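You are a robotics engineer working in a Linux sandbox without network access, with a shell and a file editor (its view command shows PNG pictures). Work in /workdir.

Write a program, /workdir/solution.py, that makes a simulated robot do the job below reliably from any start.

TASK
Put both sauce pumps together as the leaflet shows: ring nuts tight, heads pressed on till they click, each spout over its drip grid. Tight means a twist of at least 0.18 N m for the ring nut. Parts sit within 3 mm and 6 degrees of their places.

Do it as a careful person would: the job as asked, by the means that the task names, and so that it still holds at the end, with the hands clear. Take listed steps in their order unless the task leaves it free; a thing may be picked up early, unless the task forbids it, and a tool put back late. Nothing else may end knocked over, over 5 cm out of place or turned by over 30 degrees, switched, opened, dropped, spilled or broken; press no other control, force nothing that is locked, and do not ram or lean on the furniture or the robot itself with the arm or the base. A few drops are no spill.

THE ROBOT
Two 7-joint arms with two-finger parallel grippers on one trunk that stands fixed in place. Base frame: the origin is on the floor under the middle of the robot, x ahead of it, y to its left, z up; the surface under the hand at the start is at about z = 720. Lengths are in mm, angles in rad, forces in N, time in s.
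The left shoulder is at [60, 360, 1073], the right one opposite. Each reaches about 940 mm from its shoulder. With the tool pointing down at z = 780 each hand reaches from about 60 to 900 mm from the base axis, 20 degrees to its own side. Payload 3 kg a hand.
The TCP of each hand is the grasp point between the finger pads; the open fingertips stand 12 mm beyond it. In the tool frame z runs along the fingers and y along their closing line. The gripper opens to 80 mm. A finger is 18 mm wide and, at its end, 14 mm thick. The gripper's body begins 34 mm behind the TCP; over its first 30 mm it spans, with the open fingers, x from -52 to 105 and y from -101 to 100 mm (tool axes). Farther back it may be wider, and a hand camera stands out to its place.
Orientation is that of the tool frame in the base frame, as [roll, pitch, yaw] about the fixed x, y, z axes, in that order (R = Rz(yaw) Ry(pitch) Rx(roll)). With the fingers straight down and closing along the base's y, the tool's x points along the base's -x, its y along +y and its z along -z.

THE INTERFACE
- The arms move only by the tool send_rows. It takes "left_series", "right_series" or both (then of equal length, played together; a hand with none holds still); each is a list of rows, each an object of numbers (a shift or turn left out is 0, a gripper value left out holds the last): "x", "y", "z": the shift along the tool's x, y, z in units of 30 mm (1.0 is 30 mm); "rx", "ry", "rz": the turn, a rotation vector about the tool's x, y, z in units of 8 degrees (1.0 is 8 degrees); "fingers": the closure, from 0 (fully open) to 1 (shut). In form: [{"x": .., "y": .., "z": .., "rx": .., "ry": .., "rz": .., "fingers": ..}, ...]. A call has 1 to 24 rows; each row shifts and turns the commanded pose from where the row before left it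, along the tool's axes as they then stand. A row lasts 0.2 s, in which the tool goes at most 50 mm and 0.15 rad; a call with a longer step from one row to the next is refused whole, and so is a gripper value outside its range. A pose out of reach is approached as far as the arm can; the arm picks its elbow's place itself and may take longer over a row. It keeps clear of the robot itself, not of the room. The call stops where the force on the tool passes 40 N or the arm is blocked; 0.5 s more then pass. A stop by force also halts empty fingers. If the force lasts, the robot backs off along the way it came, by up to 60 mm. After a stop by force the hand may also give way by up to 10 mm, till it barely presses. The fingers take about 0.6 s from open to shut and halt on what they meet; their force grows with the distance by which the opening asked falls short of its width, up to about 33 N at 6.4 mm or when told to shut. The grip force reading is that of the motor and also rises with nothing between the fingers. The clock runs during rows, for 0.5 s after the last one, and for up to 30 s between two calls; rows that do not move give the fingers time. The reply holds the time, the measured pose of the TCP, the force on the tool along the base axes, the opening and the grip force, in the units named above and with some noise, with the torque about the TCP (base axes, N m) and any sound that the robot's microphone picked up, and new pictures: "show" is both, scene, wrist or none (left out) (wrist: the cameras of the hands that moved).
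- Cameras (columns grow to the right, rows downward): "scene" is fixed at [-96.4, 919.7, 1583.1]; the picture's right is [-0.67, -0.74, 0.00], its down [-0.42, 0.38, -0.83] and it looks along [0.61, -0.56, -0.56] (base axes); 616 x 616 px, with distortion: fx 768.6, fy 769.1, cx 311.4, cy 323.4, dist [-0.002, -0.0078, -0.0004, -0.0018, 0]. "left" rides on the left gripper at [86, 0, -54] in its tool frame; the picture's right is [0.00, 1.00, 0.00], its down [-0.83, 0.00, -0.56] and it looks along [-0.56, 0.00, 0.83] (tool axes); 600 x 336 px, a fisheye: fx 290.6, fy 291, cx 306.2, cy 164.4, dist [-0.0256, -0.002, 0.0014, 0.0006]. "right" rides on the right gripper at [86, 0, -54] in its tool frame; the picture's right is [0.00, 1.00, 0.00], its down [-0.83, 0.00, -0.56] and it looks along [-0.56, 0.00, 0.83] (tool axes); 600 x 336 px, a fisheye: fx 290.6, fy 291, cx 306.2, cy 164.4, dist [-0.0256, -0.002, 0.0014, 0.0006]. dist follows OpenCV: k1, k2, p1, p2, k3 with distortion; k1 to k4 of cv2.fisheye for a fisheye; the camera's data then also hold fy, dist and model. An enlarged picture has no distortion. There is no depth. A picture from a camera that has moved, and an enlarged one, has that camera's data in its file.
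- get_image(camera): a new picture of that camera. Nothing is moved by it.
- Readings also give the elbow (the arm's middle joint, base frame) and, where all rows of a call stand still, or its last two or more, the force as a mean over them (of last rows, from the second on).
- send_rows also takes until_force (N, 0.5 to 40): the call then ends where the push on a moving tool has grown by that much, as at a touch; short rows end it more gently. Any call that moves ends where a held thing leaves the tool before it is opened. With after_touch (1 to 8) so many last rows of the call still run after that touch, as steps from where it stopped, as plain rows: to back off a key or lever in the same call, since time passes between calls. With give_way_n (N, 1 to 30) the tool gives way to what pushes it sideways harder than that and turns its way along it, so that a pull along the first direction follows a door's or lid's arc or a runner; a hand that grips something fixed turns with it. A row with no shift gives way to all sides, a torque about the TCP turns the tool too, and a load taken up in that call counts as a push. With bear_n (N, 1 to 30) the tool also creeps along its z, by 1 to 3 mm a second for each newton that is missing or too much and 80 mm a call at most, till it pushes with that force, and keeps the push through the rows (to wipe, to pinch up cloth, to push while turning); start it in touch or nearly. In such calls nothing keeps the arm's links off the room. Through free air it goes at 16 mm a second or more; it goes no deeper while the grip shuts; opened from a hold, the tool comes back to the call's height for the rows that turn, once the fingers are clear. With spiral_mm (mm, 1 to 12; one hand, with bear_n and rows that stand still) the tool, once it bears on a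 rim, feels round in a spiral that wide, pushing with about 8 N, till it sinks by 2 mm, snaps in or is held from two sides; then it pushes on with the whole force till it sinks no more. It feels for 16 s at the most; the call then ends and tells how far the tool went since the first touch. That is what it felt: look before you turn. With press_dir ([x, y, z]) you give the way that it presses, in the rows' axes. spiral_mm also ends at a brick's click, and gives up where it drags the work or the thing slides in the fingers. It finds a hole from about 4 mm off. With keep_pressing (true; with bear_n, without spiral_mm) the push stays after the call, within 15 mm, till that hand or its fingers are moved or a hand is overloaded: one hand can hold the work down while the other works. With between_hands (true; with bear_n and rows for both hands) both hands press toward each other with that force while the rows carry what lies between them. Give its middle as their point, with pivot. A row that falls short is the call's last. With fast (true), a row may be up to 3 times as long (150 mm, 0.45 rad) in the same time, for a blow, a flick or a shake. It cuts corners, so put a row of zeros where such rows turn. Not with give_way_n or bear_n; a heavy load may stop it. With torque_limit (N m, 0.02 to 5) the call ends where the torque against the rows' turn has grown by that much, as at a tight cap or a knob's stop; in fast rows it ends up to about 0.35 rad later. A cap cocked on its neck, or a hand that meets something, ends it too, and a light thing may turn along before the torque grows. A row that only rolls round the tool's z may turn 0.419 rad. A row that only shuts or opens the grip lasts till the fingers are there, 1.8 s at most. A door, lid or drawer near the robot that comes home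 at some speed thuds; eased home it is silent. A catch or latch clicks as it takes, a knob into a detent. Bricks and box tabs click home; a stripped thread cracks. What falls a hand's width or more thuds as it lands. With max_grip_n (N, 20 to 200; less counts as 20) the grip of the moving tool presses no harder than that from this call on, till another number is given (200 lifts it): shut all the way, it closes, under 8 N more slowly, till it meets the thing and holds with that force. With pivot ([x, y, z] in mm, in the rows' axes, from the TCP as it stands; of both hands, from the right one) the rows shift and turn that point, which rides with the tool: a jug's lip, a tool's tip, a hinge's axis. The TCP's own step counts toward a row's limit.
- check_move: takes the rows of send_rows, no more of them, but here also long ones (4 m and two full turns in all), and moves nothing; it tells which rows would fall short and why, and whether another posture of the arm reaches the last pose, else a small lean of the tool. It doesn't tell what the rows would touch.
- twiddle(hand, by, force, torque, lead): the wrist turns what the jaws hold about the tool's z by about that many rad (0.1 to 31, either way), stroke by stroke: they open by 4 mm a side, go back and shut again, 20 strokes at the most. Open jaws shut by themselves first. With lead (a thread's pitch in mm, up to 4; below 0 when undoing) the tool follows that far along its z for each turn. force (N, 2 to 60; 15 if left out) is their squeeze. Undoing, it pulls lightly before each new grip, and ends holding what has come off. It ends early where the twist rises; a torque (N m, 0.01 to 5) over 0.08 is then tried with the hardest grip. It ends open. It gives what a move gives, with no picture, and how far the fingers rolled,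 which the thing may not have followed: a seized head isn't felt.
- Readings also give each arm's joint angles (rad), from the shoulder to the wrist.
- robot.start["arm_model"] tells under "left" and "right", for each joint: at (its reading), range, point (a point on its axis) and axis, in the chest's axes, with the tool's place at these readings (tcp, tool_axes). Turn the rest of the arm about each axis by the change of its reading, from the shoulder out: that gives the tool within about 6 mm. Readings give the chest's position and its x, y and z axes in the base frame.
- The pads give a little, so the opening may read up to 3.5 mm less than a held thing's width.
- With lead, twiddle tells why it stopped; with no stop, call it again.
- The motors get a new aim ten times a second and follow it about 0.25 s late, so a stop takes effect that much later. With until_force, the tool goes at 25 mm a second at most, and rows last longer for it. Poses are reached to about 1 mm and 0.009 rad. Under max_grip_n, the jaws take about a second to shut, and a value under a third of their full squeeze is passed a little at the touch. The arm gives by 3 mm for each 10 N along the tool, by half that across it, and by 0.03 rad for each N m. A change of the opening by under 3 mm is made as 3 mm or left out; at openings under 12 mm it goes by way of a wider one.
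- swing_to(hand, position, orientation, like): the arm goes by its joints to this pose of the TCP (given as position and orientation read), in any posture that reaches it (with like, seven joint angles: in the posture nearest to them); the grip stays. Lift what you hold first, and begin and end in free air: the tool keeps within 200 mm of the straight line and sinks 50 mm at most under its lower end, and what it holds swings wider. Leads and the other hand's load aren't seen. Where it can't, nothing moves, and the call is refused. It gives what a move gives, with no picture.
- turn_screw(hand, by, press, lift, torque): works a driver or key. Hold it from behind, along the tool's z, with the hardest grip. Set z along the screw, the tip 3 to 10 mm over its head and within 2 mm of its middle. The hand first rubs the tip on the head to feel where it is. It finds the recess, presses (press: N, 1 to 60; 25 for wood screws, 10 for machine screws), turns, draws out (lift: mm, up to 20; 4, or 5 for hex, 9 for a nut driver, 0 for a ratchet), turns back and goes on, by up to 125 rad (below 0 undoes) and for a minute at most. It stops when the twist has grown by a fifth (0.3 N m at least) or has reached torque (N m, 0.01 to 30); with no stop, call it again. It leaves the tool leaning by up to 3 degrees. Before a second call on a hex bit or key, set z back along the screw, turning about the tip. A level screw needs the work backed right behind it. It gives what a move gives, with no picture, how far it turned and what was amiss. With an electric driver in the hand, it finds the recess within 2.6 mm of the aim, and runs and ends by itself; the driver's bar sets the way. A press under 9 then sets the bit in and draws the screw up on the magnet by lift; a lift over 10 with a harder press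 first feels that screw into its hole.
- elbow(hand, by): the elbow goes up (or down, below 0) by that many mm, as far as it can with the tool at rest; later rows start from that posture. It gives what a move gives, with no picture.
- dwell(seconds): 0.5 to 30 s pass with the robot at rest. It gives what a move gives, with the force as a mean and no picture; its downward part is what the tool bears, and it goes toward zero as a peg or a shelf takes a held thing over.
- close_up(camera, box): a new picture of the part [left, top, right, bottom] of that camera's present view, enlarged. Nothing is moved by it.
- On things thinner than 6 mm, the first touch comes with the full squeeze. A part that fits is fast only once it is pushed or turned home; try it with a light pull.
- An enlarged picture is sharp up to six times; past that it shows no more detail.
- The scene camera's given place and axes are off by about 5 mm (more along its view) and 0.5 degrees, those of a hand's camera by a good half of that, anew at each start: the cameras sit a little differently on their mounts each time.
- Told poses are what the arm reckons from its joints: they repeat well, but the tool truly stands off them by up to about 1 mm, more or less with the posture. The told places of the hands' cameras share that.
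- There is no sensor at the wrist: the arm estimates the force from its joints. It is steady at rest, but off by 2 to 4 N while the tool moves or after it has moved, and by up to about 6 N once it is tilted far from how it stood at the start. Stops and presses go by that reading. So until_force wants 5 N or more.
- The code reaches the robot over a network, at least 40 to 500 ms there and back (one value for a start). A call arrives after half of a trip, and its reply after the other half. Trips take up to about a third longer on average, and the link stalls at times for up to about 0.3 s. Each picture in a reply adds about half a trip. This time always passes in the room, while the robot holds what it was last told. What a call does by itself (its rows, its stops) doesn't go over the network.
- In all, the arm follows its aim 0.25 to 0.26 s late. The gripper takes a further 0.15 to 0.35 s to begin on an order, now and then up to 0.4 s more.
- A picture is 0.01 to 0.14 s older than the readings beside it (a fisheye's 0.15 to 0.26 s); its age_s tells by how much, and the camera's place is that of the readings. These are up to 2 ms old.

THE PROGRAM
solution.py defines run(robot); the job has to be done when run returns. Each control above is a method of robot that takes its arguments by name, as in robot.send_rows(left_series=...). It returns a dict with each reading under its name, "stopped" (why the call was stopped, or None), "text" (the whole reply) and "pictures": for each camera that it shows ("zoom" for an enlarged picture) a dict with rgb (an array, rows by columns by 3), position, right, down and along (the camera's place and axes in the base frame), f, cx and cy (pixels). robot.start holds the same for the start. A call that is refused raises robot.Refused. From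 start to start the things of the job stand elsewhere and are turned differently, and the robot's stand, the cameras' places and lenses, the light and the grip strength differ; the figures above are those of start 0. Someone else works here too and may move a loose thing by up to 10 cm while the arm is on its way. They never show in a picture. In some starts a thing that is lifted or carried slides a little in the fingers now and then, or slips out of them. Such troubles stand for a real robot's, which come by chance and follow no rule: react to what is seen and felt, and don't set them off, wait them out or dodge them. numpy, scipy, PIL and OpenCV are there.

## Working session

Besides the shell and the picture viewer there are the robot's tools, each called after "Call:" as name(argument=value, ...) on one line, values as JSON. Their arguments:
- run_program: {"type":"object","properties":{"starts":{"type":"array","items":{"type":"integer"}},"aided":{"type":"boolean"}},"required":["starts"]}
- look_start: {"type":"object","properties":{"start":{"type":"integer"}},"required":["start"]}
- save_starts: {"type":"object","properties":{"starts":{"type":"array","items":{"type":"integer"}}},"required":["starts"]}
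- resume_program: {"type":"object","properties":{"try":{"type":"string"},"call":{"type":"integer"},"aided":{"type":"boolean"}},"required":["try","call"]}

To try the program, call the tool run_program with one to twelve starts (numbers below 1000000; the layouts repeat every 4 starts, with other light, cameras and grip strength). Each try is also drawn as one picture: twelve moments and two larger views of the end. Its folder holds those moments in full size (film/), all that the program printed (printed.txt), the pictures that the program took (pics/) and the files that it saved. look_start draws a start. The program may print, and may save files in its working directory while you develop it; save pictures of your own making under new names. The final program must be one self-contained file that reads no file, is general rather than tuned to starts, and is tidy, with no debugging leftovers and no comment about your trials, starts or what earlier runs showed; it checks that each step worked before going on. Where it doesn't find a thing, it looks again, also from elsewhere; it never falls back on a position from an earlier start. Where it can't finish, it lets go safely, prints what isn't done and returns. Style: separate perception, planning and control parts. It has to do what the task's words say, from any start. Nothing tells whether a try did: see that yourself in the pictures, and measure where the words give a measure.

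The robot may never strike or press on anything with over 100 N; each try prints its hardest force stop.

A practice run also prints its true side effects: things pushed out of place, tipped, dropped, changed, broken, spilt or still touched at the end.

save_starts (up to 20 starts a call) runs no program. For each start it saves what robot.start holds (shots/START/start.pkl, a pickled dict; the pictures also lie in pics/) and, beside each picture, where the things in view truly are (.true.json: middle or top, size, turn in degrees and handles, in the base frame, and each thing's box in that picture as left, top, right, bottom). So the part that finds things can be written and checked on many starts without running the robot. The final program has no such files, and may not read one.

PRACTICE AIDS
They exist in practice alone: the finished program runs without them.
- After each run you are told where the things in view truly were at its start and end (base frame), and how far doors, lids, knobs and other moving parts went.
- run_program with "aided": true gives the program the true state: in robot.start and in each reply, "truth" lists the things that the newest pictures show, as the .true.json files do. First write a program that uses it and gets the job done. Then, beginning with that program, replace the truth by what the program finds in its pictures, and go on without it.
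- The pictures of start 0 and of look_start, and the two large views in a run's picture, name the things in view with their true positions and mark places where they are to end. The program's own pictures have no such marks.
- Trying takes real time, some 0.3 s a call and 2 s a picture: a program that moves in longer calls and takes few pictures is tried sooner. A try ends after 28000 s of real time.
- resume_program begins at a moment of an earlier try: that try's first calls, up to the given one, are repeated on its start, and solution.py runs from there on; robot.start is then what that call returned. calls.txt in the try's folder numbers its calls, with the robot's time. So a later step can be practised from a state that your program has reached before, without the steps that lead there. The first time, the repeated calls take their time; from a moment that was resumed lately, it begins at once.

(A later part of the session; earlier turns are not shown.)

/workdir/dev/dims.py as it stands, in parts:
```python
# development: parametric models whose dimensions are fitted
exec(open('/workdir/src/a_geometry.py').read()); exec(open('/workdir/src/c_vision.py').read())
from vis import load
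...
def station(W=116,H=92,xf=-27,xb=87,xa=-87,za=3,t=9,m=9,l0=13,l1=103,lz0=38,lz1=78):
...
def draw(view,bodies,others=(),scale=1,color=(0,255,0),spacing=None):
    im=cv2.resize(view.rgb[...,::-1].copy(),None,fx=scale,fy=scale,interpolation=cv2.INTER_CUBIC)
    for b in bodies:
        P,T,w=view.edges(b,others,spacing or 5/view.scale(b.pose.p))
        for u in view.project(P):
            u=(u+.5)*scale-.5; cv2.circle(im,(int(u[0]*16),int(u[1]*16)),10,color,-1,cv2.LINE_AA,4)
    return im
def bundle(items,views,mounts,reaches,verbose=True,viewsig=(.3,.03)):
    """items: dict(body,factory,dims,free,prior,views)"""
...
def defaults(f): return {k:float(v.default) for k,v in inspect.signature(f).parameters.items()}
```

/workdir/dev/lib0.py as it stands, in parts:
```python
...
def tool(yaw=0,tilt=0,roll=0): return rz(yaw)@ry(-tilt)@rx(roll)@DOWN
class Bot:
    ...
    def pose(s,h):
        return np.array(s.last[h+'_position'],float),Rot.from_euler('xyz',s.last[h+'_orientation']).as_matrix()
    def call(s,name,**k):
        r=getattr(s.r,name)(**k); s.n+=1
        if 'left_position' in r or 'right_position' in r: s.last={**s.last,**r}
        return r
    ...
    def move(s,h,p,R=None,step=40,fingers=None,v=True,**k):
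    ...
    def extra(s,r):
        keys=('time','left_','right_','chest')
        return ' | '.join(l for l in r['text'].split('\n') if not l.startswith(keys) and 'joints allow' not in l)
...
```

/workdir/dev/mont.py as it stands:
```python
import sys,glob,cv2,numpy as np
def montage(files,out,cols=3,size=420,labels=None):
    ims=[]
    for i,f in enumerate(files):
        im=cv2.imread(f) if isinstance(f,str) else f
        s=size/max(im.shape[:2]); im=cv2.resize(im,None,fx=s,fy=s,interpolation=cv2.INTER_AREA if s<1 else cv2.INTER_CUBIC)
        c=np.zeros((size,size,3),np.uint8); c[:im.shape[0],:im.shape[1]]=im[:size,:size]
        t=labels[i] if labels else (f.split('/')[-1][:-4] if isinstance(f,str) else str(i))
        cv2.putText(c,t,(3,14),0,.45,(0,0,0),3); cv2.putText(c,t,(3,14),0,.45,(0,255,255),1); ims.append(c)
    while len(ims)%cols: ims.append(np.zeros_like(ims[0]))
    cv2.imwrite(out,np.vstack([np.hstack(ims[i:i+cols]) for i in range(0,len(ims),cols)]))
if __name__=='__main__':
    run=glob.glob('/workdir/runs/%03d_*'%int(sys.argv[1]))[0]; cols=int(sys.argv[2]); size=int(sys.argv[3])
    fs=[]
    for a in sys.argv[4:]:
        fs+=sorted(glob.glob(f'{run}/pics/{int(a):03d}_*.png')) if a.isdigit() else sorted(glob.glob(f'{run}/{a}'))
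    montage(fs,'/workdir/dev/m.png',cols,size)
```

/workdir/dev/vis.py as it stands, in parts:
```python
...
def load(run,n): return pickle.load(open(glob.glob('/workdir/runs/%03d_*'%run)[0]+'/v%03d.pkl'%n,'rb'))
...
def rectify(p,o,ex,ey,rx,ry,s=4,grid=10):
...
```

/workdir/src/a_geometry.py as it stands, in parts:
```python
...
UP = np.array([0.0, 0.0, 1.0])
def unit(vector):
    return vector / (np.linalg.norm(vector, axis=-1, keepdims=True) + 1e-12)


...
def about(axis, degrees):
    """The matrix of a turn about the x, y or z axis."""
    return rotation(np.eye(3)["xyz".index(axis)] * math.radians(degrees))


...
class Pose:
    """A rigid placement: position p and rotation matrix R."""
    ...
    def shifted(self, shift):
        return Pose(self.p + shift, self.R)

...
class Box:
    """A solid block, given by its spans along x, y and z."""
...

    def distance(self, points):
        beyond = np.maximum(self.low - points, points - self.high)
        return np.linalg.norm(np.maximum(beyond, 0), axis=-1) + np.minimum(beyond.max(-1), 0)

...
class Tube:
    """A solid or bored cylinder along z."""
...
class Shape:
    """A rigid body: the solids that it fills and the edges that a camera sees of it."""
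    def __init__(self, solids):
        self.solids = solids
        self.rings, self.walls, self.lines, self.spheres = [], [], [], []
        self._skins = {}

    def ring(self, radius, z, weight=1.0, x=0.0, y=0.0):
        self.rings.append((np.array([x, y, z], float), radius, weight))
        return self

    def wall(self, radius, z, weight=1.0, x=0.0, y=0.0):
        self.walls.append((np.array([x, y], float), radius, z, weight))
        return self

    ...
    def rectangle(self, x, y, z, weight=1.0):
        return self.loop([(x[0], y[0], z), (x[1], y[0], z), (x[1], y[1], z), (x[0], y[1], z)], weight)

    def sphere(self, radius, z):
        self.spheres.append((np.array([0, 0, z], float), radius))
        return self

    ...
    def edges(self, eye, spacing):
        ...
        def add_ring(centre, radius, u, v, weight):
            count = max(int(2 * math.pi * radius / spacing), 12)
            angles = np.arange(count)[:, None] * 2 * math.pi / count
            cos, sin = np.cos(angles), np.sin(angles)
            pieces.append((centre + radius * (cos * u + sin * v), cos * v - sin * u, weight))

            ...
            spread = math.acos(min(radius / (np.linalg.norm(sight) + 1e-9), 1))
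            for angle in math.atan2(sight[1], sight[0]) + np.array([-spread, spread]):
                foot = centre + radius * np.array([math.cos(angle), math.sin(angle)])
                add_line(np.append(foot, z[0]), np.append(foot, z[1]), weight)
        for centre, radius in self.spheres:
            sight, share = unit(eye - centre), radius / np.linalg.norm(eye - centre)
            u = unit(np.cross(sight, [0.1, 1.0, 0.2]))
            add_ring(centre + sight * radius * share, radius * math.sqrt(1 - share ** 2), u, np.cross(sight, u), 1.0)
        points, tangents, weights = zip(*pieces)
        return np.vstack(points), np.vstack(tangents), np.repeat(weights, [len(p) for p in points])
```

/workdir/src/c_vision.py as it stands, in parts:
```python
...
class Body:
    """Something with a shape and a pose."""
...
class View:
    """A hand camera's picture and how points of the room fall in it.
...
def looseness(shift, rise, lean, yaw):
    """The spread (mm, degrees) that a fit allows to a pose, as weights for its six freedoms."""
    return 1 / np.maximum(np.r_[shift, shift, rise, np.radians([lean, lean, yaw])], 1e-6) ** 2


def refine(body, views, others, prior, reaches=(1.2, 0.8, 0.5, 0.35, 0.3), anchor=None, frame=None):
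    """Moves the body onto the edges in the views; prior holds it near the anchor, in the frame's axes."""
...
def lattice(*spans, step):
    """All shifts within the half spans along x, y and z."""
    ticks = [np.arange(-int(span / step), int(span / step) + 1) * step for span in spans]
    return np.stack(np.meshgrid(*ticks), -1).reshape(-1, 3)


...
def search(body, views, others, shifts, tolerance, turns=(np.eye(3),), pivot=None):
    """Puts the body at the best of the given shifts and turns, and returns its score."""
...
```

```bash
cd /workdir/dev; cat > t1.py <<'E'
exec(open('dims.py').read())
mL=Pose()
V={n:View(load(8,n)['pic'],mL) for n in [3,5,7,9,11,13,15,17]}
d=defaults(station); d.update(xf=-27,H=92,za=5,l0=13.5,l1=104.5,lz0=34,lz1=74)
B=Body(station(**d),Pose([767,184,723],about('z',3)))
off=[]
for v in V.values():
    b=Body(B.shape,B.pose); s=search(b,[v],[],lattice(7,7,7,step=1),1); f=refine(b,[v],[],looseness(3,3,.1,1)); o=-v.told.R.T@(b.pose.p-B.pose.p); off.append(o); print(round(s,2),round(f.support,2),b.pose.p,round(b.pose.yaw,2),o)
mL.p=np.median(off,axis=0)
it=dict(body=B,factory=station,dims=d,free=[],prior=looseness(1,.05,.01,.3),views=list(V.values()))
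bundle([it],list(V.values()),[mL],[3,2,2,1.5,1.5])
it['free']=[k for k in d if k not in('W','xb')]
bundle([it],list(V.values()),[mL],[2,2,1.5,1.5,1,1,.7,.5,.5,.5])
for v in V.values(): print(v.told.p-v.told0.p)
montage([draw(V[n],[B],scale=1) for n in [3,7,9,17]],'m.png',2,600)
import pickle; pickle.dump((mL.p,mL.R),open('m8.pkl','wb'))
E
python3 t1.py
```

```text
0.95 0.82 [763.42 185.49 719.25] 2.86 [-1.5   4.38 -2.77]
0.88 0.58 [767.16 185.4  716.58] 3.14 [-1.38  3.94 -5.07]
0.77 0.79 [766.61 184.95 717.34] 2.95 [-0.96  5.25 -2.14]
0.89 0.62 [769.37 187.11 716.16] 3.13 [-0.48  3.29 -7.15]
0.96 0.77 [765.46 183.88 717.46] 2.91 [-1.12  3.27 -4.6 ]
0.93 0.8 [765.61 185.85 718.02] 2.95 [-0.34  4.14 -3.58]
0.92 0.6 [769.29 180.98 715.75] 2.82 [ 0.21  3.65 -7.32]
0.97 0.72 [766.62 185.51 719.31] 3.01 [ 0.37  3.67 -1.57]
support [0.8, 0.56, 0.75, 0.76, 0.75, 0.8, 0.55, 0.64]
mount [-0.78  2.91 -4.36] [-0.1   0.02 -0.06] sd [0.29 0.17 0.14]
station [765.97 184.33 723.  ] 3.03 0.02 
support [0.97, 0.98, 0.98, 0.99, 0.99, 0.98, 0.98, 0.96]
mount [-0.23  0.95 -3.87] [-0.42  0.01 -0.13] sd [0.28 0.3  0.31]
station [766.64 184.87 723.  ] 3.02 0.0 H=91.41(0.38) xf=-28.67(0.05) xa=-86.55(0.06) za=7.07(0.38) t=8.94(0.03) m=9.12(0.03) l0=13.09(0.06) l1=103.05(0.07) lz0=39.88(0.38) lz1=79.65(0.38)
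[ 0.26 -0.32 -0.42]
[-0.02 -0.38  0.5 ]
[0.36 0.13 0.21]
[-0.17  0.07  0.14]
[-0.16 -0.22  0.35]
[ 0.12  0.29 -0.27]
[-0.25  0.64 -0.07]
[-0.11 -0.3  -0.44]
```

View /workdir/dev/m.png

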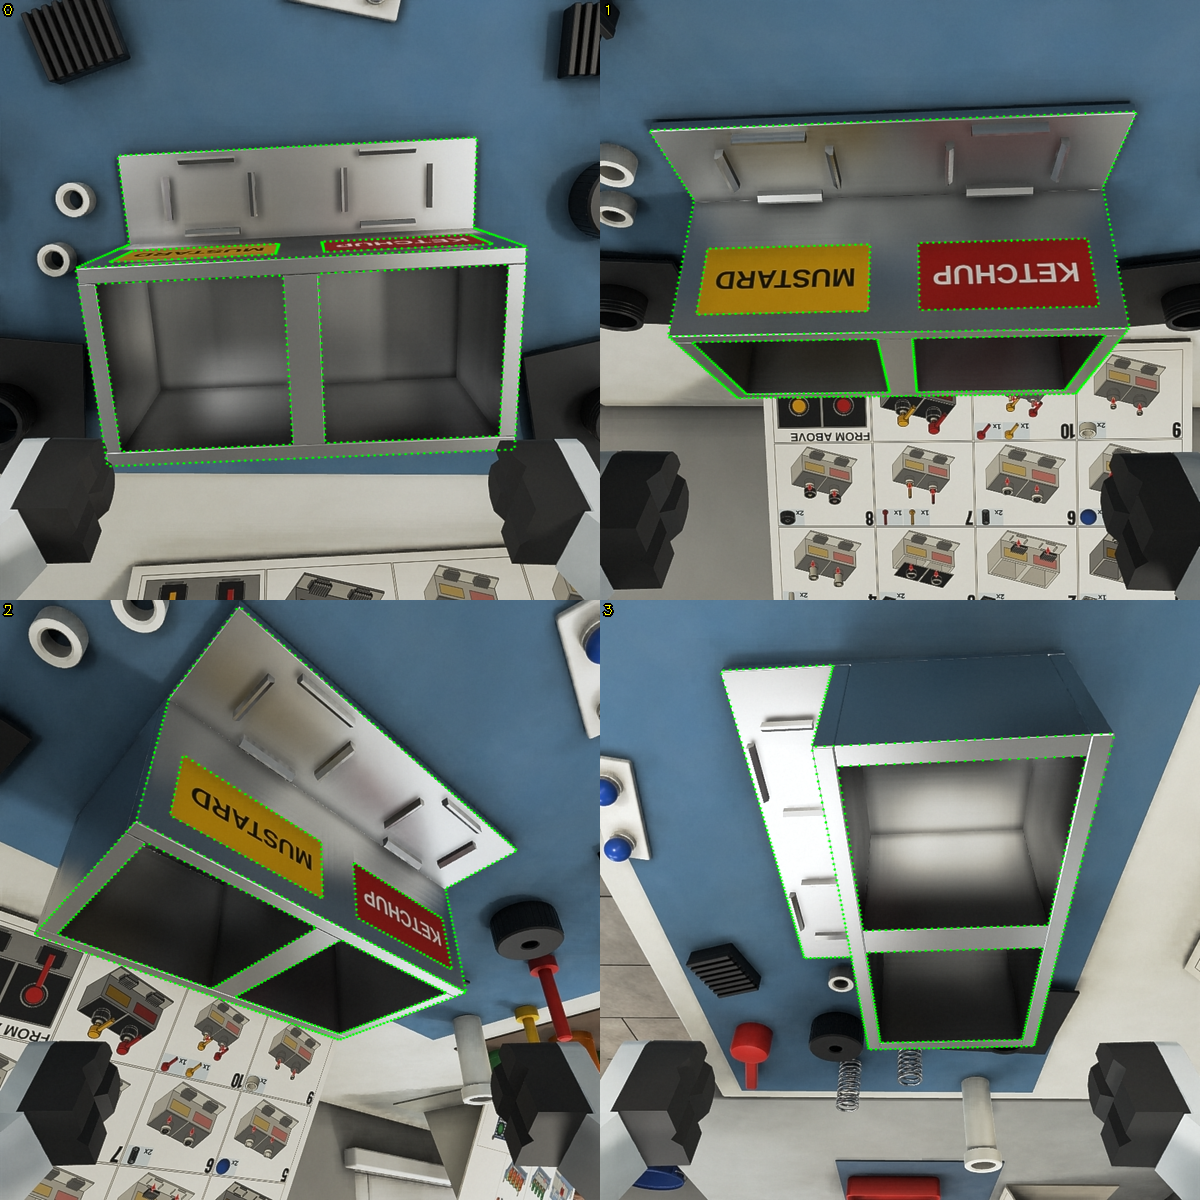

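```bash
cd /workdir/dev; cat >> dims.py <<'E'
def chamfered(s,r,z,c,sign,w=1):
    s.ring(r-c,z,w); s.ring(r,z-sign*c,w)
def lid(a=55,z0=8,z1=12,R=19.5,H=31,c=1,b=16.5,cb=1,sk=48):
    s=Shape([Box((-a,a),(-a,a),(z0,z1)),Box((-sk,sk),(-sk,sk),(0,z0)),Tube(R,(z1,H-c),b),Tube(R-c,(H-c,H),b+cb)])
    s.rectangle((-a,a),(-a,a),z1); s.rectangle((-a,a),(-a,a),z0,.5); s.ring(R-c,H); s.ring(b+cb,H); s.ring(b,H-cb); s.ring(R,z1,.3); s.wall(R,(z1,H-12),.5)
    return s
def barrel(r=16,R=19.5,zf=82,H=92,c=1,b=13,cb=1.5,c0=1.5):
    s=Shape([Tube(r-c0,(0,c0)),Tube(r,(c0,zf),b),Tube(R,(zf,H-cb),b),Tube(R,(H-cb,H-c),b+cb-c),Tube(R-c,(H-c,H),b+cb)])
    s.ring(r,c0).wall(r,(c0,zf)).ring(R,zf).wall(R,(zf,H-c)); chamfered(s,R,H,c,1); s.ring(b+cb,H); s.ring(b,H-cb)
    return s
def plunger(R=12.5,h=12,r=6,H=78,c=1.5,c0=1.5):
    s=Shape([Tube(R,(c0,h)),Tube(r,(h,H-c)),Tube(r-c,(H-c,H))])
    s.ring(R,c0).ring(R,h).wall(R,(c0,h)).ring(r,h,.5).wall(r,(h,H-c)); chamfered(s,r,H,c,1); return s
def nut(R=26,H=26,c=1.5,b=6.5,cb=1.5,z0=0):
    s=Shape([Tube(R,(z0,H-c),b),Tube(R-c,(H-c,H),b+cb)])
    s.ring(R,z0).wall(R,(z0,H-c)); chamfered(s,R,H,c,1); s.ring(b+cb,H); s.ring(b,H-cb); return s
def collar(R=11,H=12,c=.5,b=6.3,cb=1.2,z0=0.3):
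    s=Shape([Tube(R,(z0,H-c),b),Tube(R-c,(H-c,H),b+cb)])
    s.ring(R,z0).wall(R,(z0,H-c)); s.ring(R,H-c); s.ring(b+cb,H); s.ring(b,H-cb); return s
def head(R=17,H=24,c=1.5,L=90,w=5,z0=8,z1=18,zb=0):
    s=Shape([Tube(R,(zb,H-c)),Tube(R-c,(H-c,H)),Box((0,L),(-w,w),(z0,z1))])
    s.ring(R,zb).wall(R,(zb,H-c)); chamfered(s,R,H,c,1); s.rectangle((0,L),(-w,w),z1); s.rectangle((0,L),(-w,w),z0); return s
def grid(a=20,b=25,H=15,h=10,t=3.5,z0=0.3):
    ys=np.linspace(-b+t/2,b-t/2,8)
    s=Shape([Box((-a,a),(-b,b),(z0,h))]+[Box((-a,a),(y-t/2,y+t/2),(h,H)) for y in ys])
    s.rectangle((-a,a),(-b,b),z0)
    for y in ys: s.rectangle((-a,a),(y-t/2,y+t/2),H,.5)
    return s
def ball(r=8):
    return Shape([Tube(1,(7,9))]).sphere(r,8)
E
cat > t2.py <<'E'
exec(open('dims.py').read())
import pickle
mL=Pose(*pickle.load(open('m8.pkl','rb')))
items=[];allv=[]
for f,ns,p,yaw,free in [(lid,[27,29,31],[864,407],14,'z0 z1 R H c b cb'),(barrel,[34,36,38],[858,547],0,'r R zf H c b cb c0'),(plunger,[41,43,45],[733,469],0,'R h r H c c0'),(nut,[48,50,52],[714,388],0,'R H c b cb z0'),
   (head,[55,57,59],[655,480],70,'R H c L w z0 z1'),(grid,[62,64,66],[618,369],1,'a b H t z0'),(ball,[69,71,73],[590,227],0,'r'),(collar,[76,78,80],[715,33],0,'R H b cb')]:
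    V=[View(load(8,n)['pic'],mL) for n in ns]; d=defaults(f)
    B=Body(f(**d),Pose(p+[730 if f is ball else 723],about('z',yaw)))
    if f is head: search(B,V,[],lattice(30,30,0,step=2),2,[about('z',a) for a in range(-30,30,3)])
    search(B,V,[],lattice(3,3,0,step=.5),1)
    it=dict(body=B,factory=f,dims=d,free=[],prior=looseness(2,.5 if f is ball else .1,.01,2 if f in(lid,head,grid) else .01),views=V); items.append(it); allv+=V
    m=Pose(mL.p,mL.R)
    it['fr']=free.split()
class Fixed: pass
import types
old=looseness
def looseness(a,b,c,d):
    return old(1e-4,1e-4,1e-4,1e-4) if (a,b)==(2.5,3.5) else old(a,b,c,d)
for v in allv: v.told=v.told@mL; 
m0=Pose()
for v in allv: v.mount=m0
bundle(items,allv,[m0],[2,1.5,1.5,1],verbose=False)
for it in items: it['free']=it['fr']
bundle(items,allv,[m0],[2,2,1.5,1.5,1,1,.7,.5,.5,.4,.4])
montage([draw(it['views'][2],[it['body']],spacing=1.2) for it in items]+[load(8,n)['pic']['rgb'][...,::-1].copy() for n in (83,87,22,24)],'m.png',4,400)
E
python3 t2.py
```

```text
support [0.68, 0.64, 0.83, 0.92, 0.94, 0.92, 0.95, 0.94, 0.97, 0.93, 0.9, 0.96, 0.63, 0.66, 0.83, 0.99, 0.97, 0.67, 0.99, 1.0, 0.97, 0.97, 0.96, 0.95]
mount [-0.  0. -0.] [-0. -0. -0.] sd [0. 0. 0.]
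lid [863.44 407.92 723.  ] 13.96 0.0 z0=7.11(0.24) z1=9.49(0.22) R=20.43(0.09) H=27.89(0.22) c=2.16(0.10) b=18.09(0.04) cb=-0.05(0.05)
barrel [857.91 547.73 723.  ] 0.0 0.0 r=16.02(0.03) R=19.35(0.04) zf=79.90(0.31) H=90.78(0.29) c=-0.08(0.03) b=12.78(0.03) cb=0.12(0.03) c0=1.43(0.43)
plunger [733.04 469.65 723.  ] 0.0 0.0 R=12.43(0.03) h=11.24(0.41) r=5.98(0.02) H=77.64(0.31) c=1.48(0.04) c0=0.32(0.42)
nut [713.65 389.08 723.  ] -0.0 0.0 R=25.97(0.05) H=25.84(0.34) c=1.52(0.01) b=6.43(0.02) cb=1.09(0.03) z0=0.13(0.38)
head [651.58 466.02 722.93] 69.79 0.0 R=17.40(0.03) H=26.16(0.09) c=-0.00(0.03) L=90.50(0.17) w=4.78(0.03) z0=10.15(0.15) z1=20.17(0.13)
grid [617.95 369.98 723.  ] 1.43 0.0 a=19.79(0.05) b=24.82(0.05) H=14.53(0.35) t=3.78(0.02) z0=0.53(0.37)
ball [589.5  228.07 729.89] 0.0 0.0 r=7.78(0.03)
collar [714.45  33.57 722.98] 0.0 0.0 R=11.03(0.02) H=11.98(0.05) b=6.35(0.03) cb=1.21(0.03)
```

View /workdir/dev/m.png

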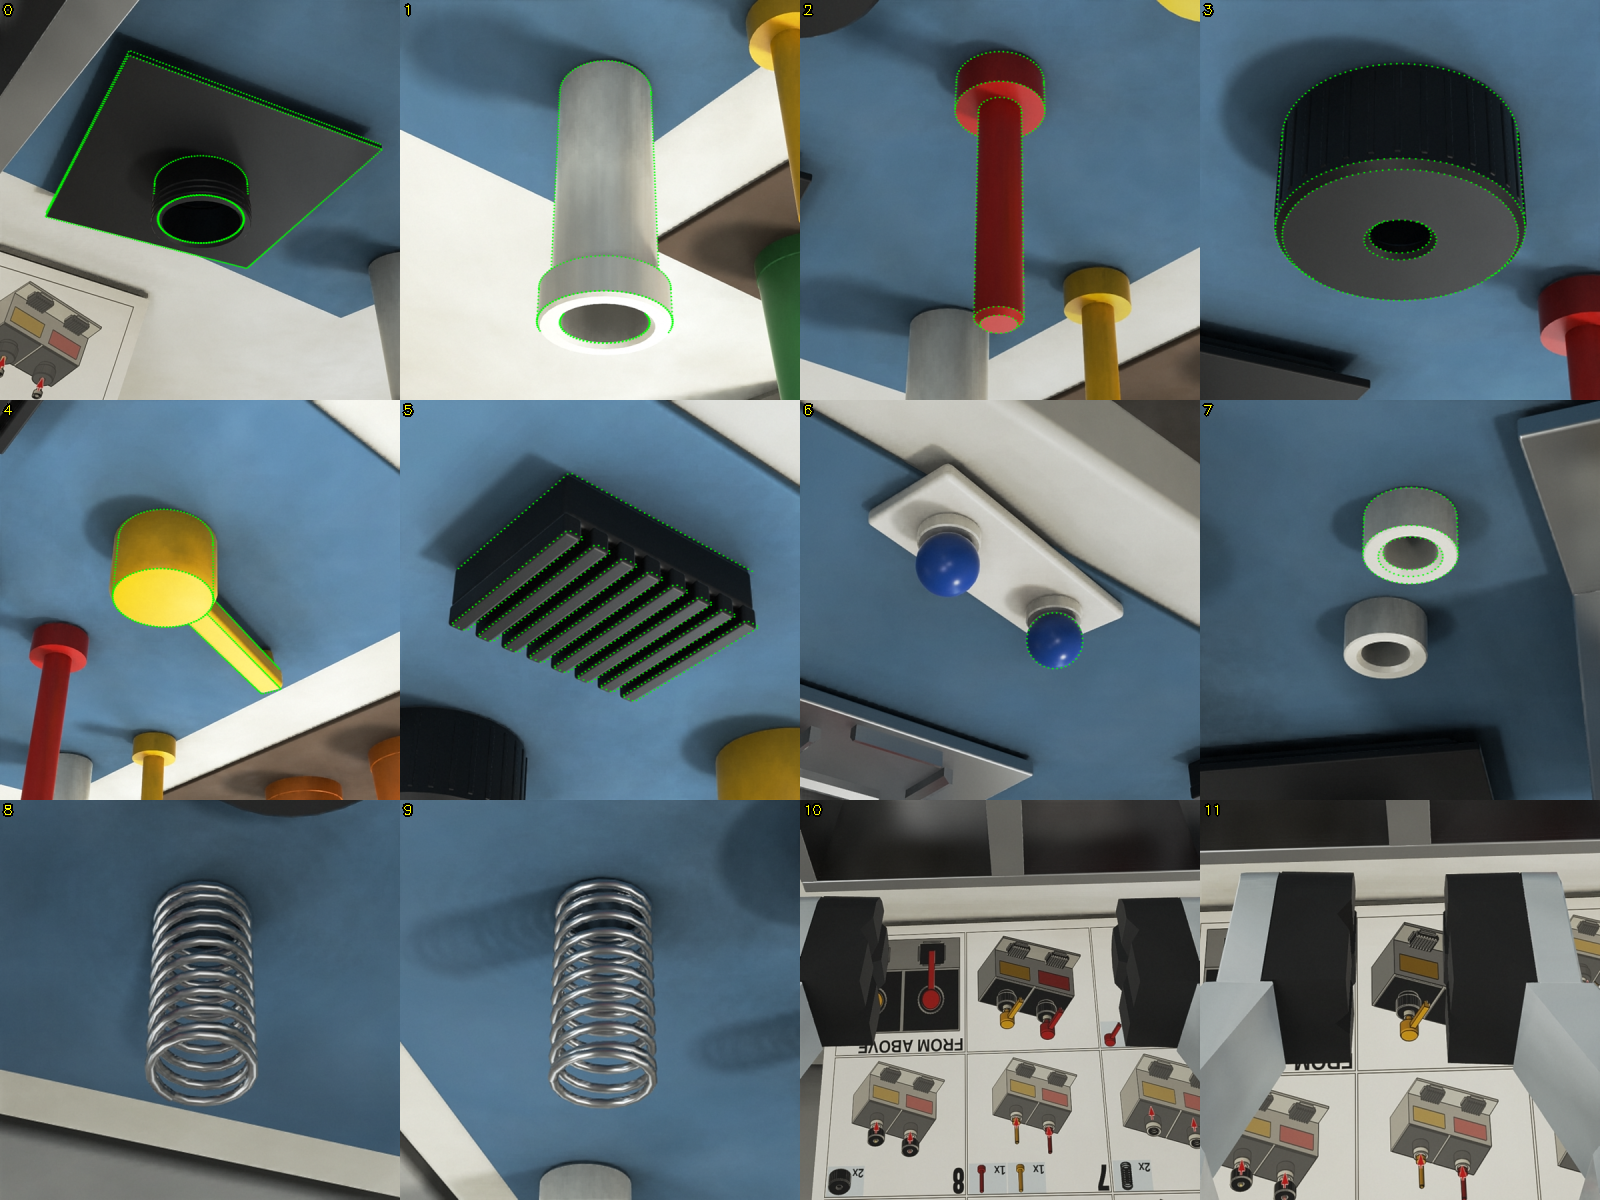

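```bash
cd /workdir/dev; cat > t3.py <<'E'
exec(open('dims.py').read())
import pickle
from vis import rectify
mL=Pose(*pickle.load(open('m8.pkl','rb')))
def pic(run,n,g=1):
    v=View(load(run,n)['pic'],mL); p=dict(load(run,n)['pic']); c=v.camera
    p.update(position=c.p,right=c.R[:,0],down=c.R[:,1],along=c.R[:,2]); p['rgb']=(255*np.clip((p['rgb']/255.)**g*(1.6 if g<1 else 1),0,1)).astype(np.uint8); return p
def side(p,c,rx,rz,s):
    d=unit((np.array(c)-p['position'])*[1,1,0]); return rectify(p,c,np.cross(UP,d),[0,0,-1],rx,rz,s,5)
ims=[side(pic(6,33,.6),[863.5,407.6,723],(-30,30),(-45,15),10),side(pic(8,29,.6),[863.5,407.6,723],(-30,30),(-60,0),10),side(pic(6,29),[651.6,466,723],(-25,35),(-45,15),10),
 side(pic(6,31),[858,547.6,723],(-30,30),(-115,-55),10)]
a=pic(6,33,.6)['rgb'][...,::-1].copy(); b=pic(8,59)['rgb'][...,::-1].copy()
montage(ims+[cv2.resize(a[150:330,380:560],(600,600)),cv2.resize(b[300:520,250:470],(600,600))],'m.png',3,520)
E
python3 t3.py
```

```text
(no output)
```

View /workdir/dev/m.png

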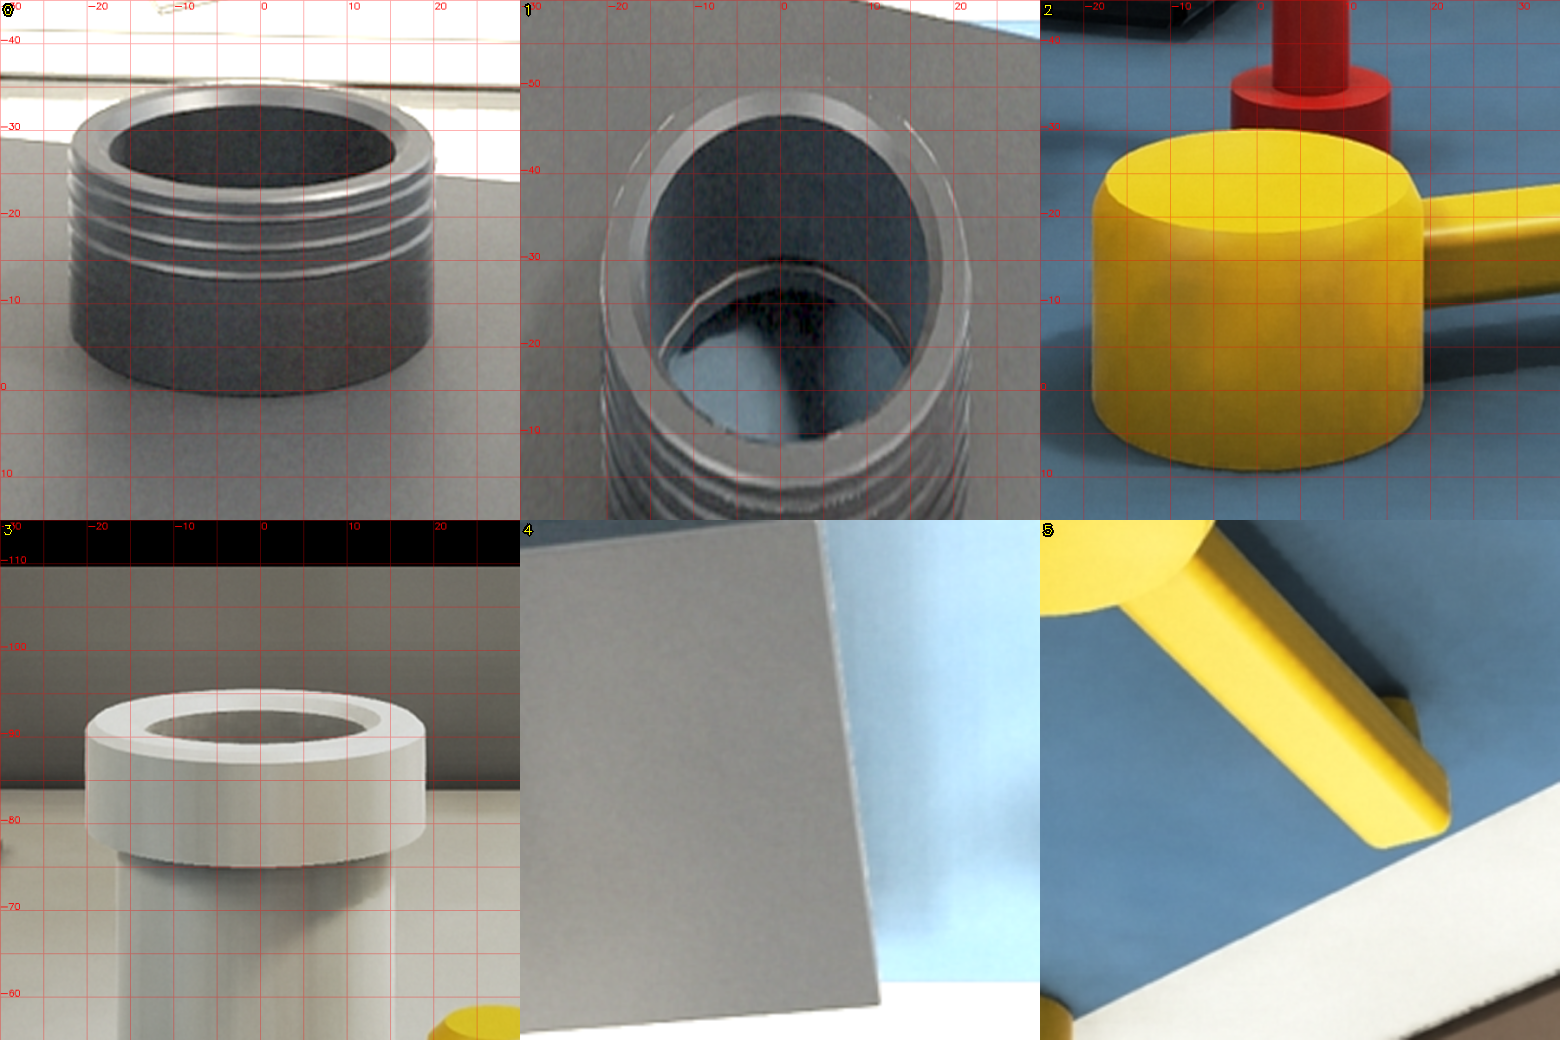

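```bash
cd /workdir/dev; cat >> dims.py <<'E'
def lid(a=55,z0=6,z1=9,R=21,H=31,c=1,b=16.5,cb=2,sk=48,zt=20.5):
    s=Shape([Box((-a,a),(-a,a),(z0,z1)),Box((-sk,sk),(-sk,sk),(0,z0)),Tube(R,(z1,H-cb),b),Tube(R,(H-cb,H-c),b+cb-c),Tube(R-c,(H-c,H),b+cb)])
    s.rectangle((-a,a),(-a,a),z1); s.rectangle((-a,a),(-a,a),z0,.5); s.ring(R-c,H,.5); s.ring(b+cb,H,.5); s.ring(b,H-cb); s.ring(R,z1,.5); s.wall(R,(z1,H-12),.5)
    return s
def head(R=19,H=26,c=1.5,L=91,w=6,z0=11,z1=21,zb=0):
    s=Shape([Tube(R,(zb,H-c)),Tube(R-c,(H-c,H)),Box((0,L),(-w,w),(z0,z1))])
    s.ring(R,zb).wall(R,(zb,H-c)); s.ring(R-c,H); s.rectangle((0,L),(-w,w),z1); s.rectangle((0,L),(-w,w),z0); return s
def spring(R=11,w=1,z0=1,z1=49):
    s=Shape([Tube(.1,(0,.1))])
    for z in np.linspace(z0,z1,11): s.ring(R,z)
    return s
E
cat > t2.py <<'E'
exec(open('dims.py').read())
import pickle
mL=Pose(*pickle.load(open('m8.pkl','rb')))
items=[];allv=[]
for f,ns,p,yaw,free,dd in [(lid,[27,29,31,-2,-33],[863.5,407.7],14,'z0 z1 R H c b cb',{}),(barrel,[34,36,38,-4,-31],[857.9,547.7],0,'r R zf H c b cb c0',dict(zf=80,c=1.2,b=12.8,cb=1.5)),
   (head,[55,57,59,-10,-29],[651.6,466],69.8,'R H c L w z0 z1',{}),(grid,[62,64,66,-12],[618,370],1.4,'a b H t z0',dict(t=3.8))]:
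    V=[View(load(8 if n>0 else 6,abs(n))['pic'],mL) for n in ns]; d=defaults(f); d.update(dd)
    B=Body(f(**d),Pose(p+[723],about('z',yaw)))
    for v in V:
        b=Body(B.shape,B.pose); search(b,[v],[],lattice(1.5,1.5,1.5,step=.25),.3); v.told=v.told.shifted(B.pose.p-b.pose.p)
    it=dict(body=B,factory=f,dims=d,free=[],prior=looseness(2,.1,.01,2 if f in(lid,head,grid) else .01),views=V); items.append(it); allv+=V
    it['fr']=free.split()
old=looseness
def looseness(a,b,c,d):
    return old(1e-4,1e-4,1e-4,1e-4) if (a,b)==(2.5,3.5) else old(a,b,c,d)
m0=Pose()
for v in allv: v.told=v.told@mL; v.mount=m0
bundle(items,allv,[m0],[.7,.7,.5],verbose=False,viewsig=(.6,.03))
for it in items: it['free']=it['fr']
bundle(items,allv,[m0],[.8,.8,.7,.6,.5,.5,.4,.4,.4,.4],viewsig=(.6,.03))
ims=[draw(it['views'][k],[it['body']],spacing=1.2) for it in items[:3] for k in (1,4)]
from vis import rectify,pose
for n in (22,24):
    a=load(8,n); p,R=pose(a['state'],'left'); v=View(a['pic'],mL); c=v.camera; q=dict(a['pic']); q.update(position=c.p,right=c.R[:,0],down=c.R[:,1],along=c.R[:,2]); q['rgb']=(255*(q['rgb']/255.)**.6).astype(np.uint8)
    w=a['state']['left_grip_width']; print(w)
    ims.append(rectify(q,p+R[:,0]*9,R[:,1],-R[:,2],(w/2-12,w/2+28),(-20,20),15,5))
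montage(ims,'m.png',4,400)
E
python3 t2.py
```

```text
support [0.91, 0.92, 0.9, 0.93, 0.93, 0.79, 0.84, 0.86, 0.85, 0.87, 0.61, 0.65, 0.66, 0.79, 0.82, 0.96, 0.96, 0.93, 0.95]
mount [ 0. -0.  0.] [-0. -0.  0.] sd [0. 0. 0.]
lid [863.13 407.66 723.  ] 13.9 0.01 z0=7.22(0.29) z1=9.68(0.28) R=20.65(0.05) H=31.02(0.28) c=0.15(0.06) b=16.49(0.03) cb=1.54(0.03)
barrel [857.94 547.7  723.  ] 0.0 0.0 r=16.04(0.04) R=19.48(0.05) zf=79.85(0.41) H=91.90(0.39) c=1.01(0.02) b=12.85(0.04) cb=1.52(0.02) c0=1.24(0.58)
head [652.31 465.97 723.05] 69.54 0.0 R=19.07(0.04) H=24.89(0.07) c=1.48(0.03) L=91.92(0.19) w=5.88(0.03) z0=9.68(0.08) z1=19.09(0.08)
grid [617.9  369.93 723.  ] 1.42 0.0 a=20.39(0.07) b=25.16(0.08) H=14.43(0.57) t=3.97(0.02) z0=0.87(0.61)
40.1
12.0
```

View /workdir/dev/m.png

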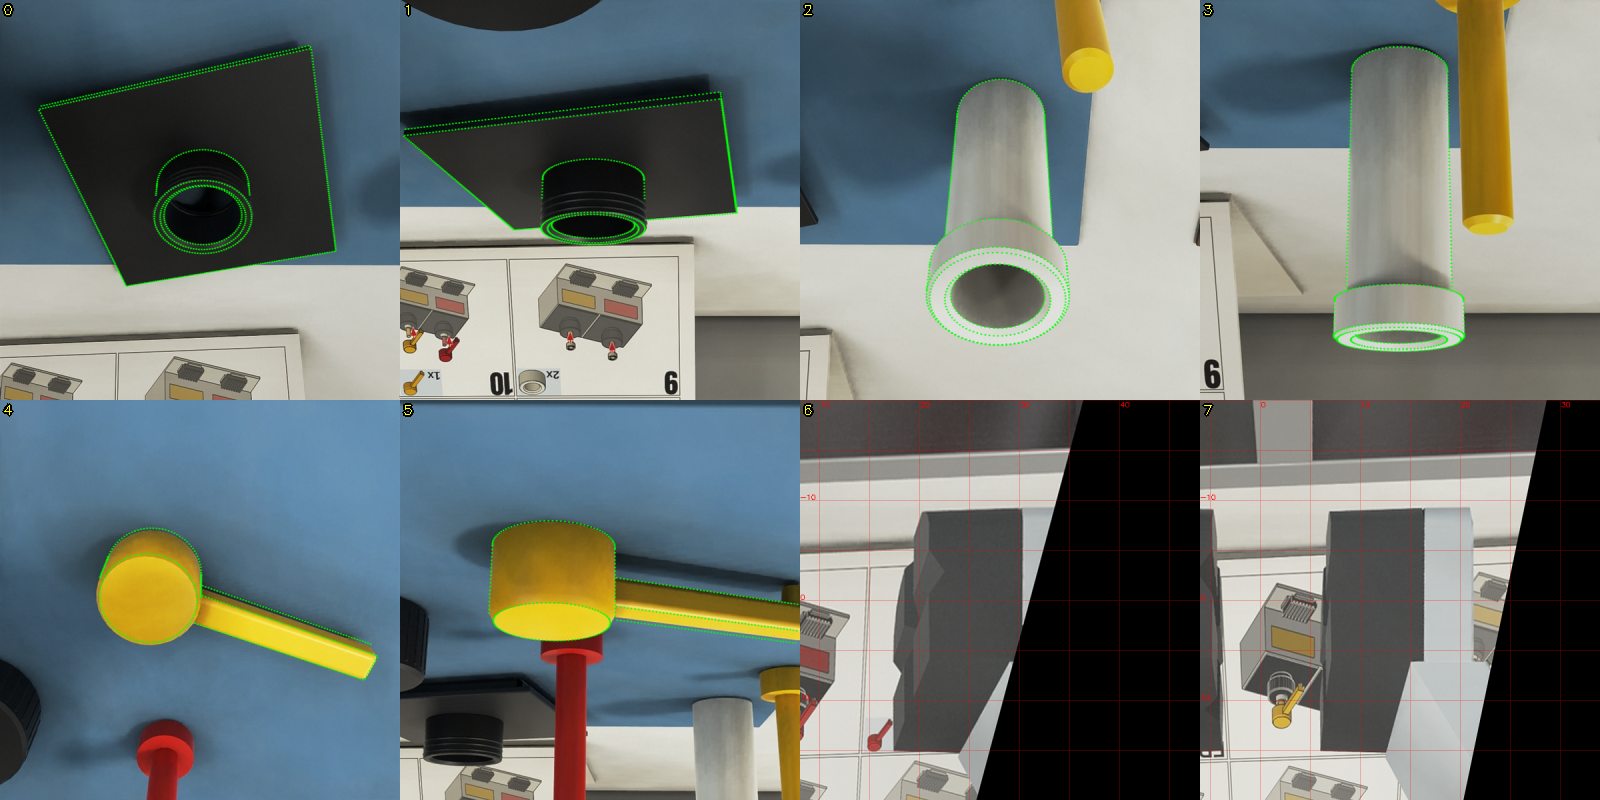

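```bash
cd /workdir/dev; python3 - <<'E'
s=open('/workdir/src/a_geometry.py').read()
s=s.replace("""        self.rings, self.walls, self.lines, self.spheres = [], [], [], []
""","""        self.rings, self.walls, self.lines, self.spheres, self.wires = [], [], [], [], []
""")
s=s.replace("""    def distance(self, points):
        return np.min([solid""","""    def wire(self, radius, z, thickness, weight=1.0):
        self.wires.append((np.array([0, 0, z], float), radius, thickness, weight))
        return self

    def distance(self, points):
        return np.min([solid""")
s=s.replace("""        points, tangents, weights = zip(*pieces)""","""        for centre, radius, thickness, weight in self.wires:
            add_ring(centre, radius, *np.eye(3)[:2], weight)
            core, tangents, _ = pieces.pop()
            across = unit(np.cross(tangents, eye - core)) * thickness / 2
            pieces += [(core + across, tangents, weight), (core - across, tangents, weight)]
        points, tangents, weights = zip(*pieces)""")
open('/workdir/src/a_geometry.py','w').write(s)
E
cat >> dims.py <<'E'
def spring(R=11,w=1.8,z0=1,z1=49,n=11):
    s=Shape([Tube(.1,(0,.1))])
    for z in np.linspace(z0,z1,int(n)): s.wire(R,z,w)
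    return s
E
cat > t2.py <<'E'
exec(open('dims.py').read())
import pickle
mL=Pose(*pickle.load(open('m8.pkl','rb')))
ims=[]
for n in (10,11,12):
    V=[View(load(8,k)['pic'],mL) for k in (83,87)]; d=defaults(spring); d['n']=n
    B=Body(spring(**d),Pose([711,-128,723]))
    for v in V:
        b=Body(B.shape,B.pose); print(n,search(b,[v],[],lattice(2,2,1.5,step=.25),.3),b.pose.p); v.told=v.told.shifted(B.pose.p-b.pose.p)
    it=dict(body=B,factory=spring,dims=d,free='R w z0 z1'.split(),prior=looseness(2,.1,.01,.01),views=V)
    m0=Pose()
    for v in V: v.told=v.told@mL; v.mount=m0
    old=looseness
    def looseness(a,b,c,d,old=old): return old(1e-4,1e-4,1e-4,1e-4) if (a,b)==(2.5,3.5) else old(a,b,c,d)
    bundle([it],V,[m0],[.6,.6,.5,.5,.4,.4,.4,.3,.3])
    ims.append(draw(V[1],[B],spacing=1)[90:540,190:430])
cv2.imwrite('m.png',np.hstack(ims))
E
python3 t2.py | grep -v mount
cat > ex4.py <<'E'
def run(robot):
    b=Bot(robot); h='left'
    t0=time.time()
    T=np.array([700,300,900.]); R=tool(0,15)
    b.move(h,T,R)
    def st(r): 
        p,Q=b.pose(h); print('   ',p-T,np.degrees(Rot.from_matrix(Q@R.T).as_rotvec()),r['time'],r[h+'_contact_force'],r.get(h+'_mean force'))
    for i in range(3): st(b.call('dwell',seconds=.5))
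    print('zero rows')
    for i in range(4): st(b.call('send_rows',left_series=[{}]))
    print('0.3 steps in y')
    for i in range(8): st(b.call('send_rows',left_series=[{'y':.01}]))
    print('corrections')
    for i in range(8): b.move(h,T,R)
    print('fingers only')
    for f in(.3,.6,1): st(b.call('send_rows',left_series=[{'fingers':f}]))
    print('swing')
    for P,Rr in [([600,0,950],tool(-30,10)),([750,500,950],tool(20,30)),([750,300,950],tool(-170,-20)),([660,330,800],tool(0,0))]:
        r=b.call('swing_to',hand=h,position=P,orientation=Rot.from_matrix(Rr).as_euler('xyz').tolist(),like=[0,.5,0,1.7,0,.8,-3 if P[1]==300 else 0]); T=np.array(P); R=Rr; st(r); print(r['left_joint angles'],b.extra(r))
    b.move(h,[660,260,850],tool(0,0)); b.move(h,[640,280,760],tool(0,0))
    for i in range(2):
        r=b.move(h,[640,280,724],tool(0,0),step=2,until_force=6); print(b.pose(h)[0],r['text'][:0])
        st(b.call('dwell',seconds=.5))
        b.move(h,[640,280,745],tool(0,0))
    r=b.call('send_rows',left_series=[{}]*8,bear_n=8); print(b.pose(h)[0],r[h+'_contact_force'],b.extra(r))
    r=b.call('send_rows',left_series=[{}]*3); print(b.pose(h)[0],r[h+'_contact_force'],b.extra(r))
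    b.move(h,[640,280,900],tool(0,0))
    print('real',time.time()-t0); print('\n'*1500)
E
cat lib0.py ex4.py > ../solution.py
```

```text
10 0.5564924295968385 [ 711.25 -127.25  723.25]
10 0.5659006502203274 [ 710.25 -126.75  721.75]
support [0.79, 0.76]
spring [ 710.88 -128.    723.  ] 0.0 0.0 R=10.94(0.03) w=1.80(0.01) z0=1.19(0.49) z1=48.93(0.40)
11 0.5754639876968218 [ 710.75 -126.    723.25]
11 0.5860144682876852 [ 712.5  -127.25  721.5 ]
support [0.78, 0.79]
spring [ 710.99 -128.12  723.  ] -0.0 0.0 R=10.99(0.03) w=1.71(0.01) z0=0.86(0.49) z1=48.93(0.40)
12 0.5503766246370027 [ 711.75 -129.75  723.  ]
12 0.5352246753741952 [ 710.75 -127.5   724.5 ]
support [0.75, 0.75]
spring [ 711.03 -127.87  723.  ] 0.0 0.0 R=10.92(0.03) w=1.72(0.01) z0=1.13(0.49) z1=48.95(0.40)
```

Call:
run_program(starts=[0], aided=true)

```text
start 0: the program ran to its end; ended at 55 s after 42 calls; force stops 0; side effects: none; picture: runs/009_start0/film.png
truly, at the start (base frame, mm): sauce station middle [767.0, 184.0, 769.0], turned -87.0 degrees; drip grid middle [618.0, 369.0, 730.0], turned -89.0 degrees; pump lid middle [864.0, 407.0, 738.0], turned -76.0 degrees; pump barrel middle [858.0, 547.0, 769.0], turned -106.0 degrees; valve ball middle [590.0, 227.0, 738.0], turned -100.0 degrees; spring middle [775.0, -67.0, 748.0], turned -104.0 degrees; plunger middle [733.0, 469.0, 762.0], turned -91.0 degrees; portion collar middle [755.0, 16.0, 729.0], turned -83.0 degrees; drip grid middle [617.0, 45.0, 730.0], turned -71.0 degrees; pump lid middle [866.0, -31.0, 738.0], turned -95.0 degrees; pump barrel middle [853.0, -172.0, 769.0], turned -101.0 degrees; valve ball middle [582.0, 184.0, 738.0], turned -100.0 degrees; spring middle [711.0, -128.0, 748.0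], turned -108.0 degrees; plunger middle [796.0, 568.0, 762.0], turned -99.0 degrees; portion collar middle [715.0, 33.0, 729.0], turned -85.0 degrees; ring nut middle [714.0, 388.0, 736.0], turned -116.0 degrees
truly, at the end (base frame, mm): sauce station middle [767.0, 184.0, 769.0], turned -87.0 degrees; drip grid middle [618.0, 369.0, 730.0], turned -89.0 degrees; pump lid middle [864.0, 407.0, 738.0], turned -76.0 degrees; pump barrel middle [858.0, 547.0, 769.0], turned -106.0 degrees; valve ball middle [590.0, 227.0, 738.0], turned -100.0 degrees; spring middle [775.0, -67.0, 748.0], turned -104.0 degrees; plunger middle [733.0, 469.0, 762.0], turned -91.0 degrees; portion collar middle [755.0, 16.0, 729.0], turned -83.0 degrees; drip grid middle [617.0, 45.0, 730.0], turned -71.0 degrees; pump lid middle [866.0, -31.0, 738.0], turned -95.0 degrees; pump barrel middle [853.0, -172.0, 769.0], turned -101.0 degrees; valve ball middle [582.0, 184.0, 738.0], turned -100.0 degrees; spring middle [711.0, -128.0, 748.0], turned -108.0 degrees; plunger middle [796.0, 568.0, 762.0], turned -99.0 degrees; portion collar middle [715.0, 33.0, 729.0], turned -85.0 degrees; ring nut middle [714.0, 388.0, 736.0], turned -116.0 degrees
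2 0.11 0.03] 45.3 [-2.9, 0.1, 0.5] [-2.98, 0.19, 0.44]
36 move left [640 280 745] err [ 0.   0.6 -0.3] [0.02 0.11 0.03] F [-1.8, 0.4, -1.7] w 0.0 None t 46.1 
37 move left [640 280 724] err [ 0.3 -0.5 11.3] [ 0.02  0.11 -0.09] F [-1.6, 1.1, 1.1] w 0.0 stopped in row 7 (left hand): the force on the tool changed by as much as was asked; the commanded pose now lies on the row's line, as far along as the tool got t 48.1 stopped in row 7 (left hand): the force on the tool changed by as much as was asked; the commanded pose now lies on the row's line, as far along as the tool got
[640.3 279.5 735.3] 
    [-19.5 -50.4 -64.7] [ 0.02  0.11 -0.09] 49.2 [-1.5, 1.1, 1.1] [-1.66, 1.07, 1.22]
39 move left [640 280 745] err [-0.8  0.6 -1.1] [0.02 0.11 0.03] F [-2.2, 0.5, -0.2] w 0.0 None t 49.9 
[639.7 280.3 735.4] [-5.3, 1.6, 6.5] 
[639.7 280.3 735.4] [-5.1, 1.7, 6.5] 
42 move left [640 280 900] err [-0.9  0.1 -3.5] [-0.03 -0.11  0.02] F [-0.9, 0.0, -1.7] w 0.0 None t 54.8 
real 38.311272621154785
```

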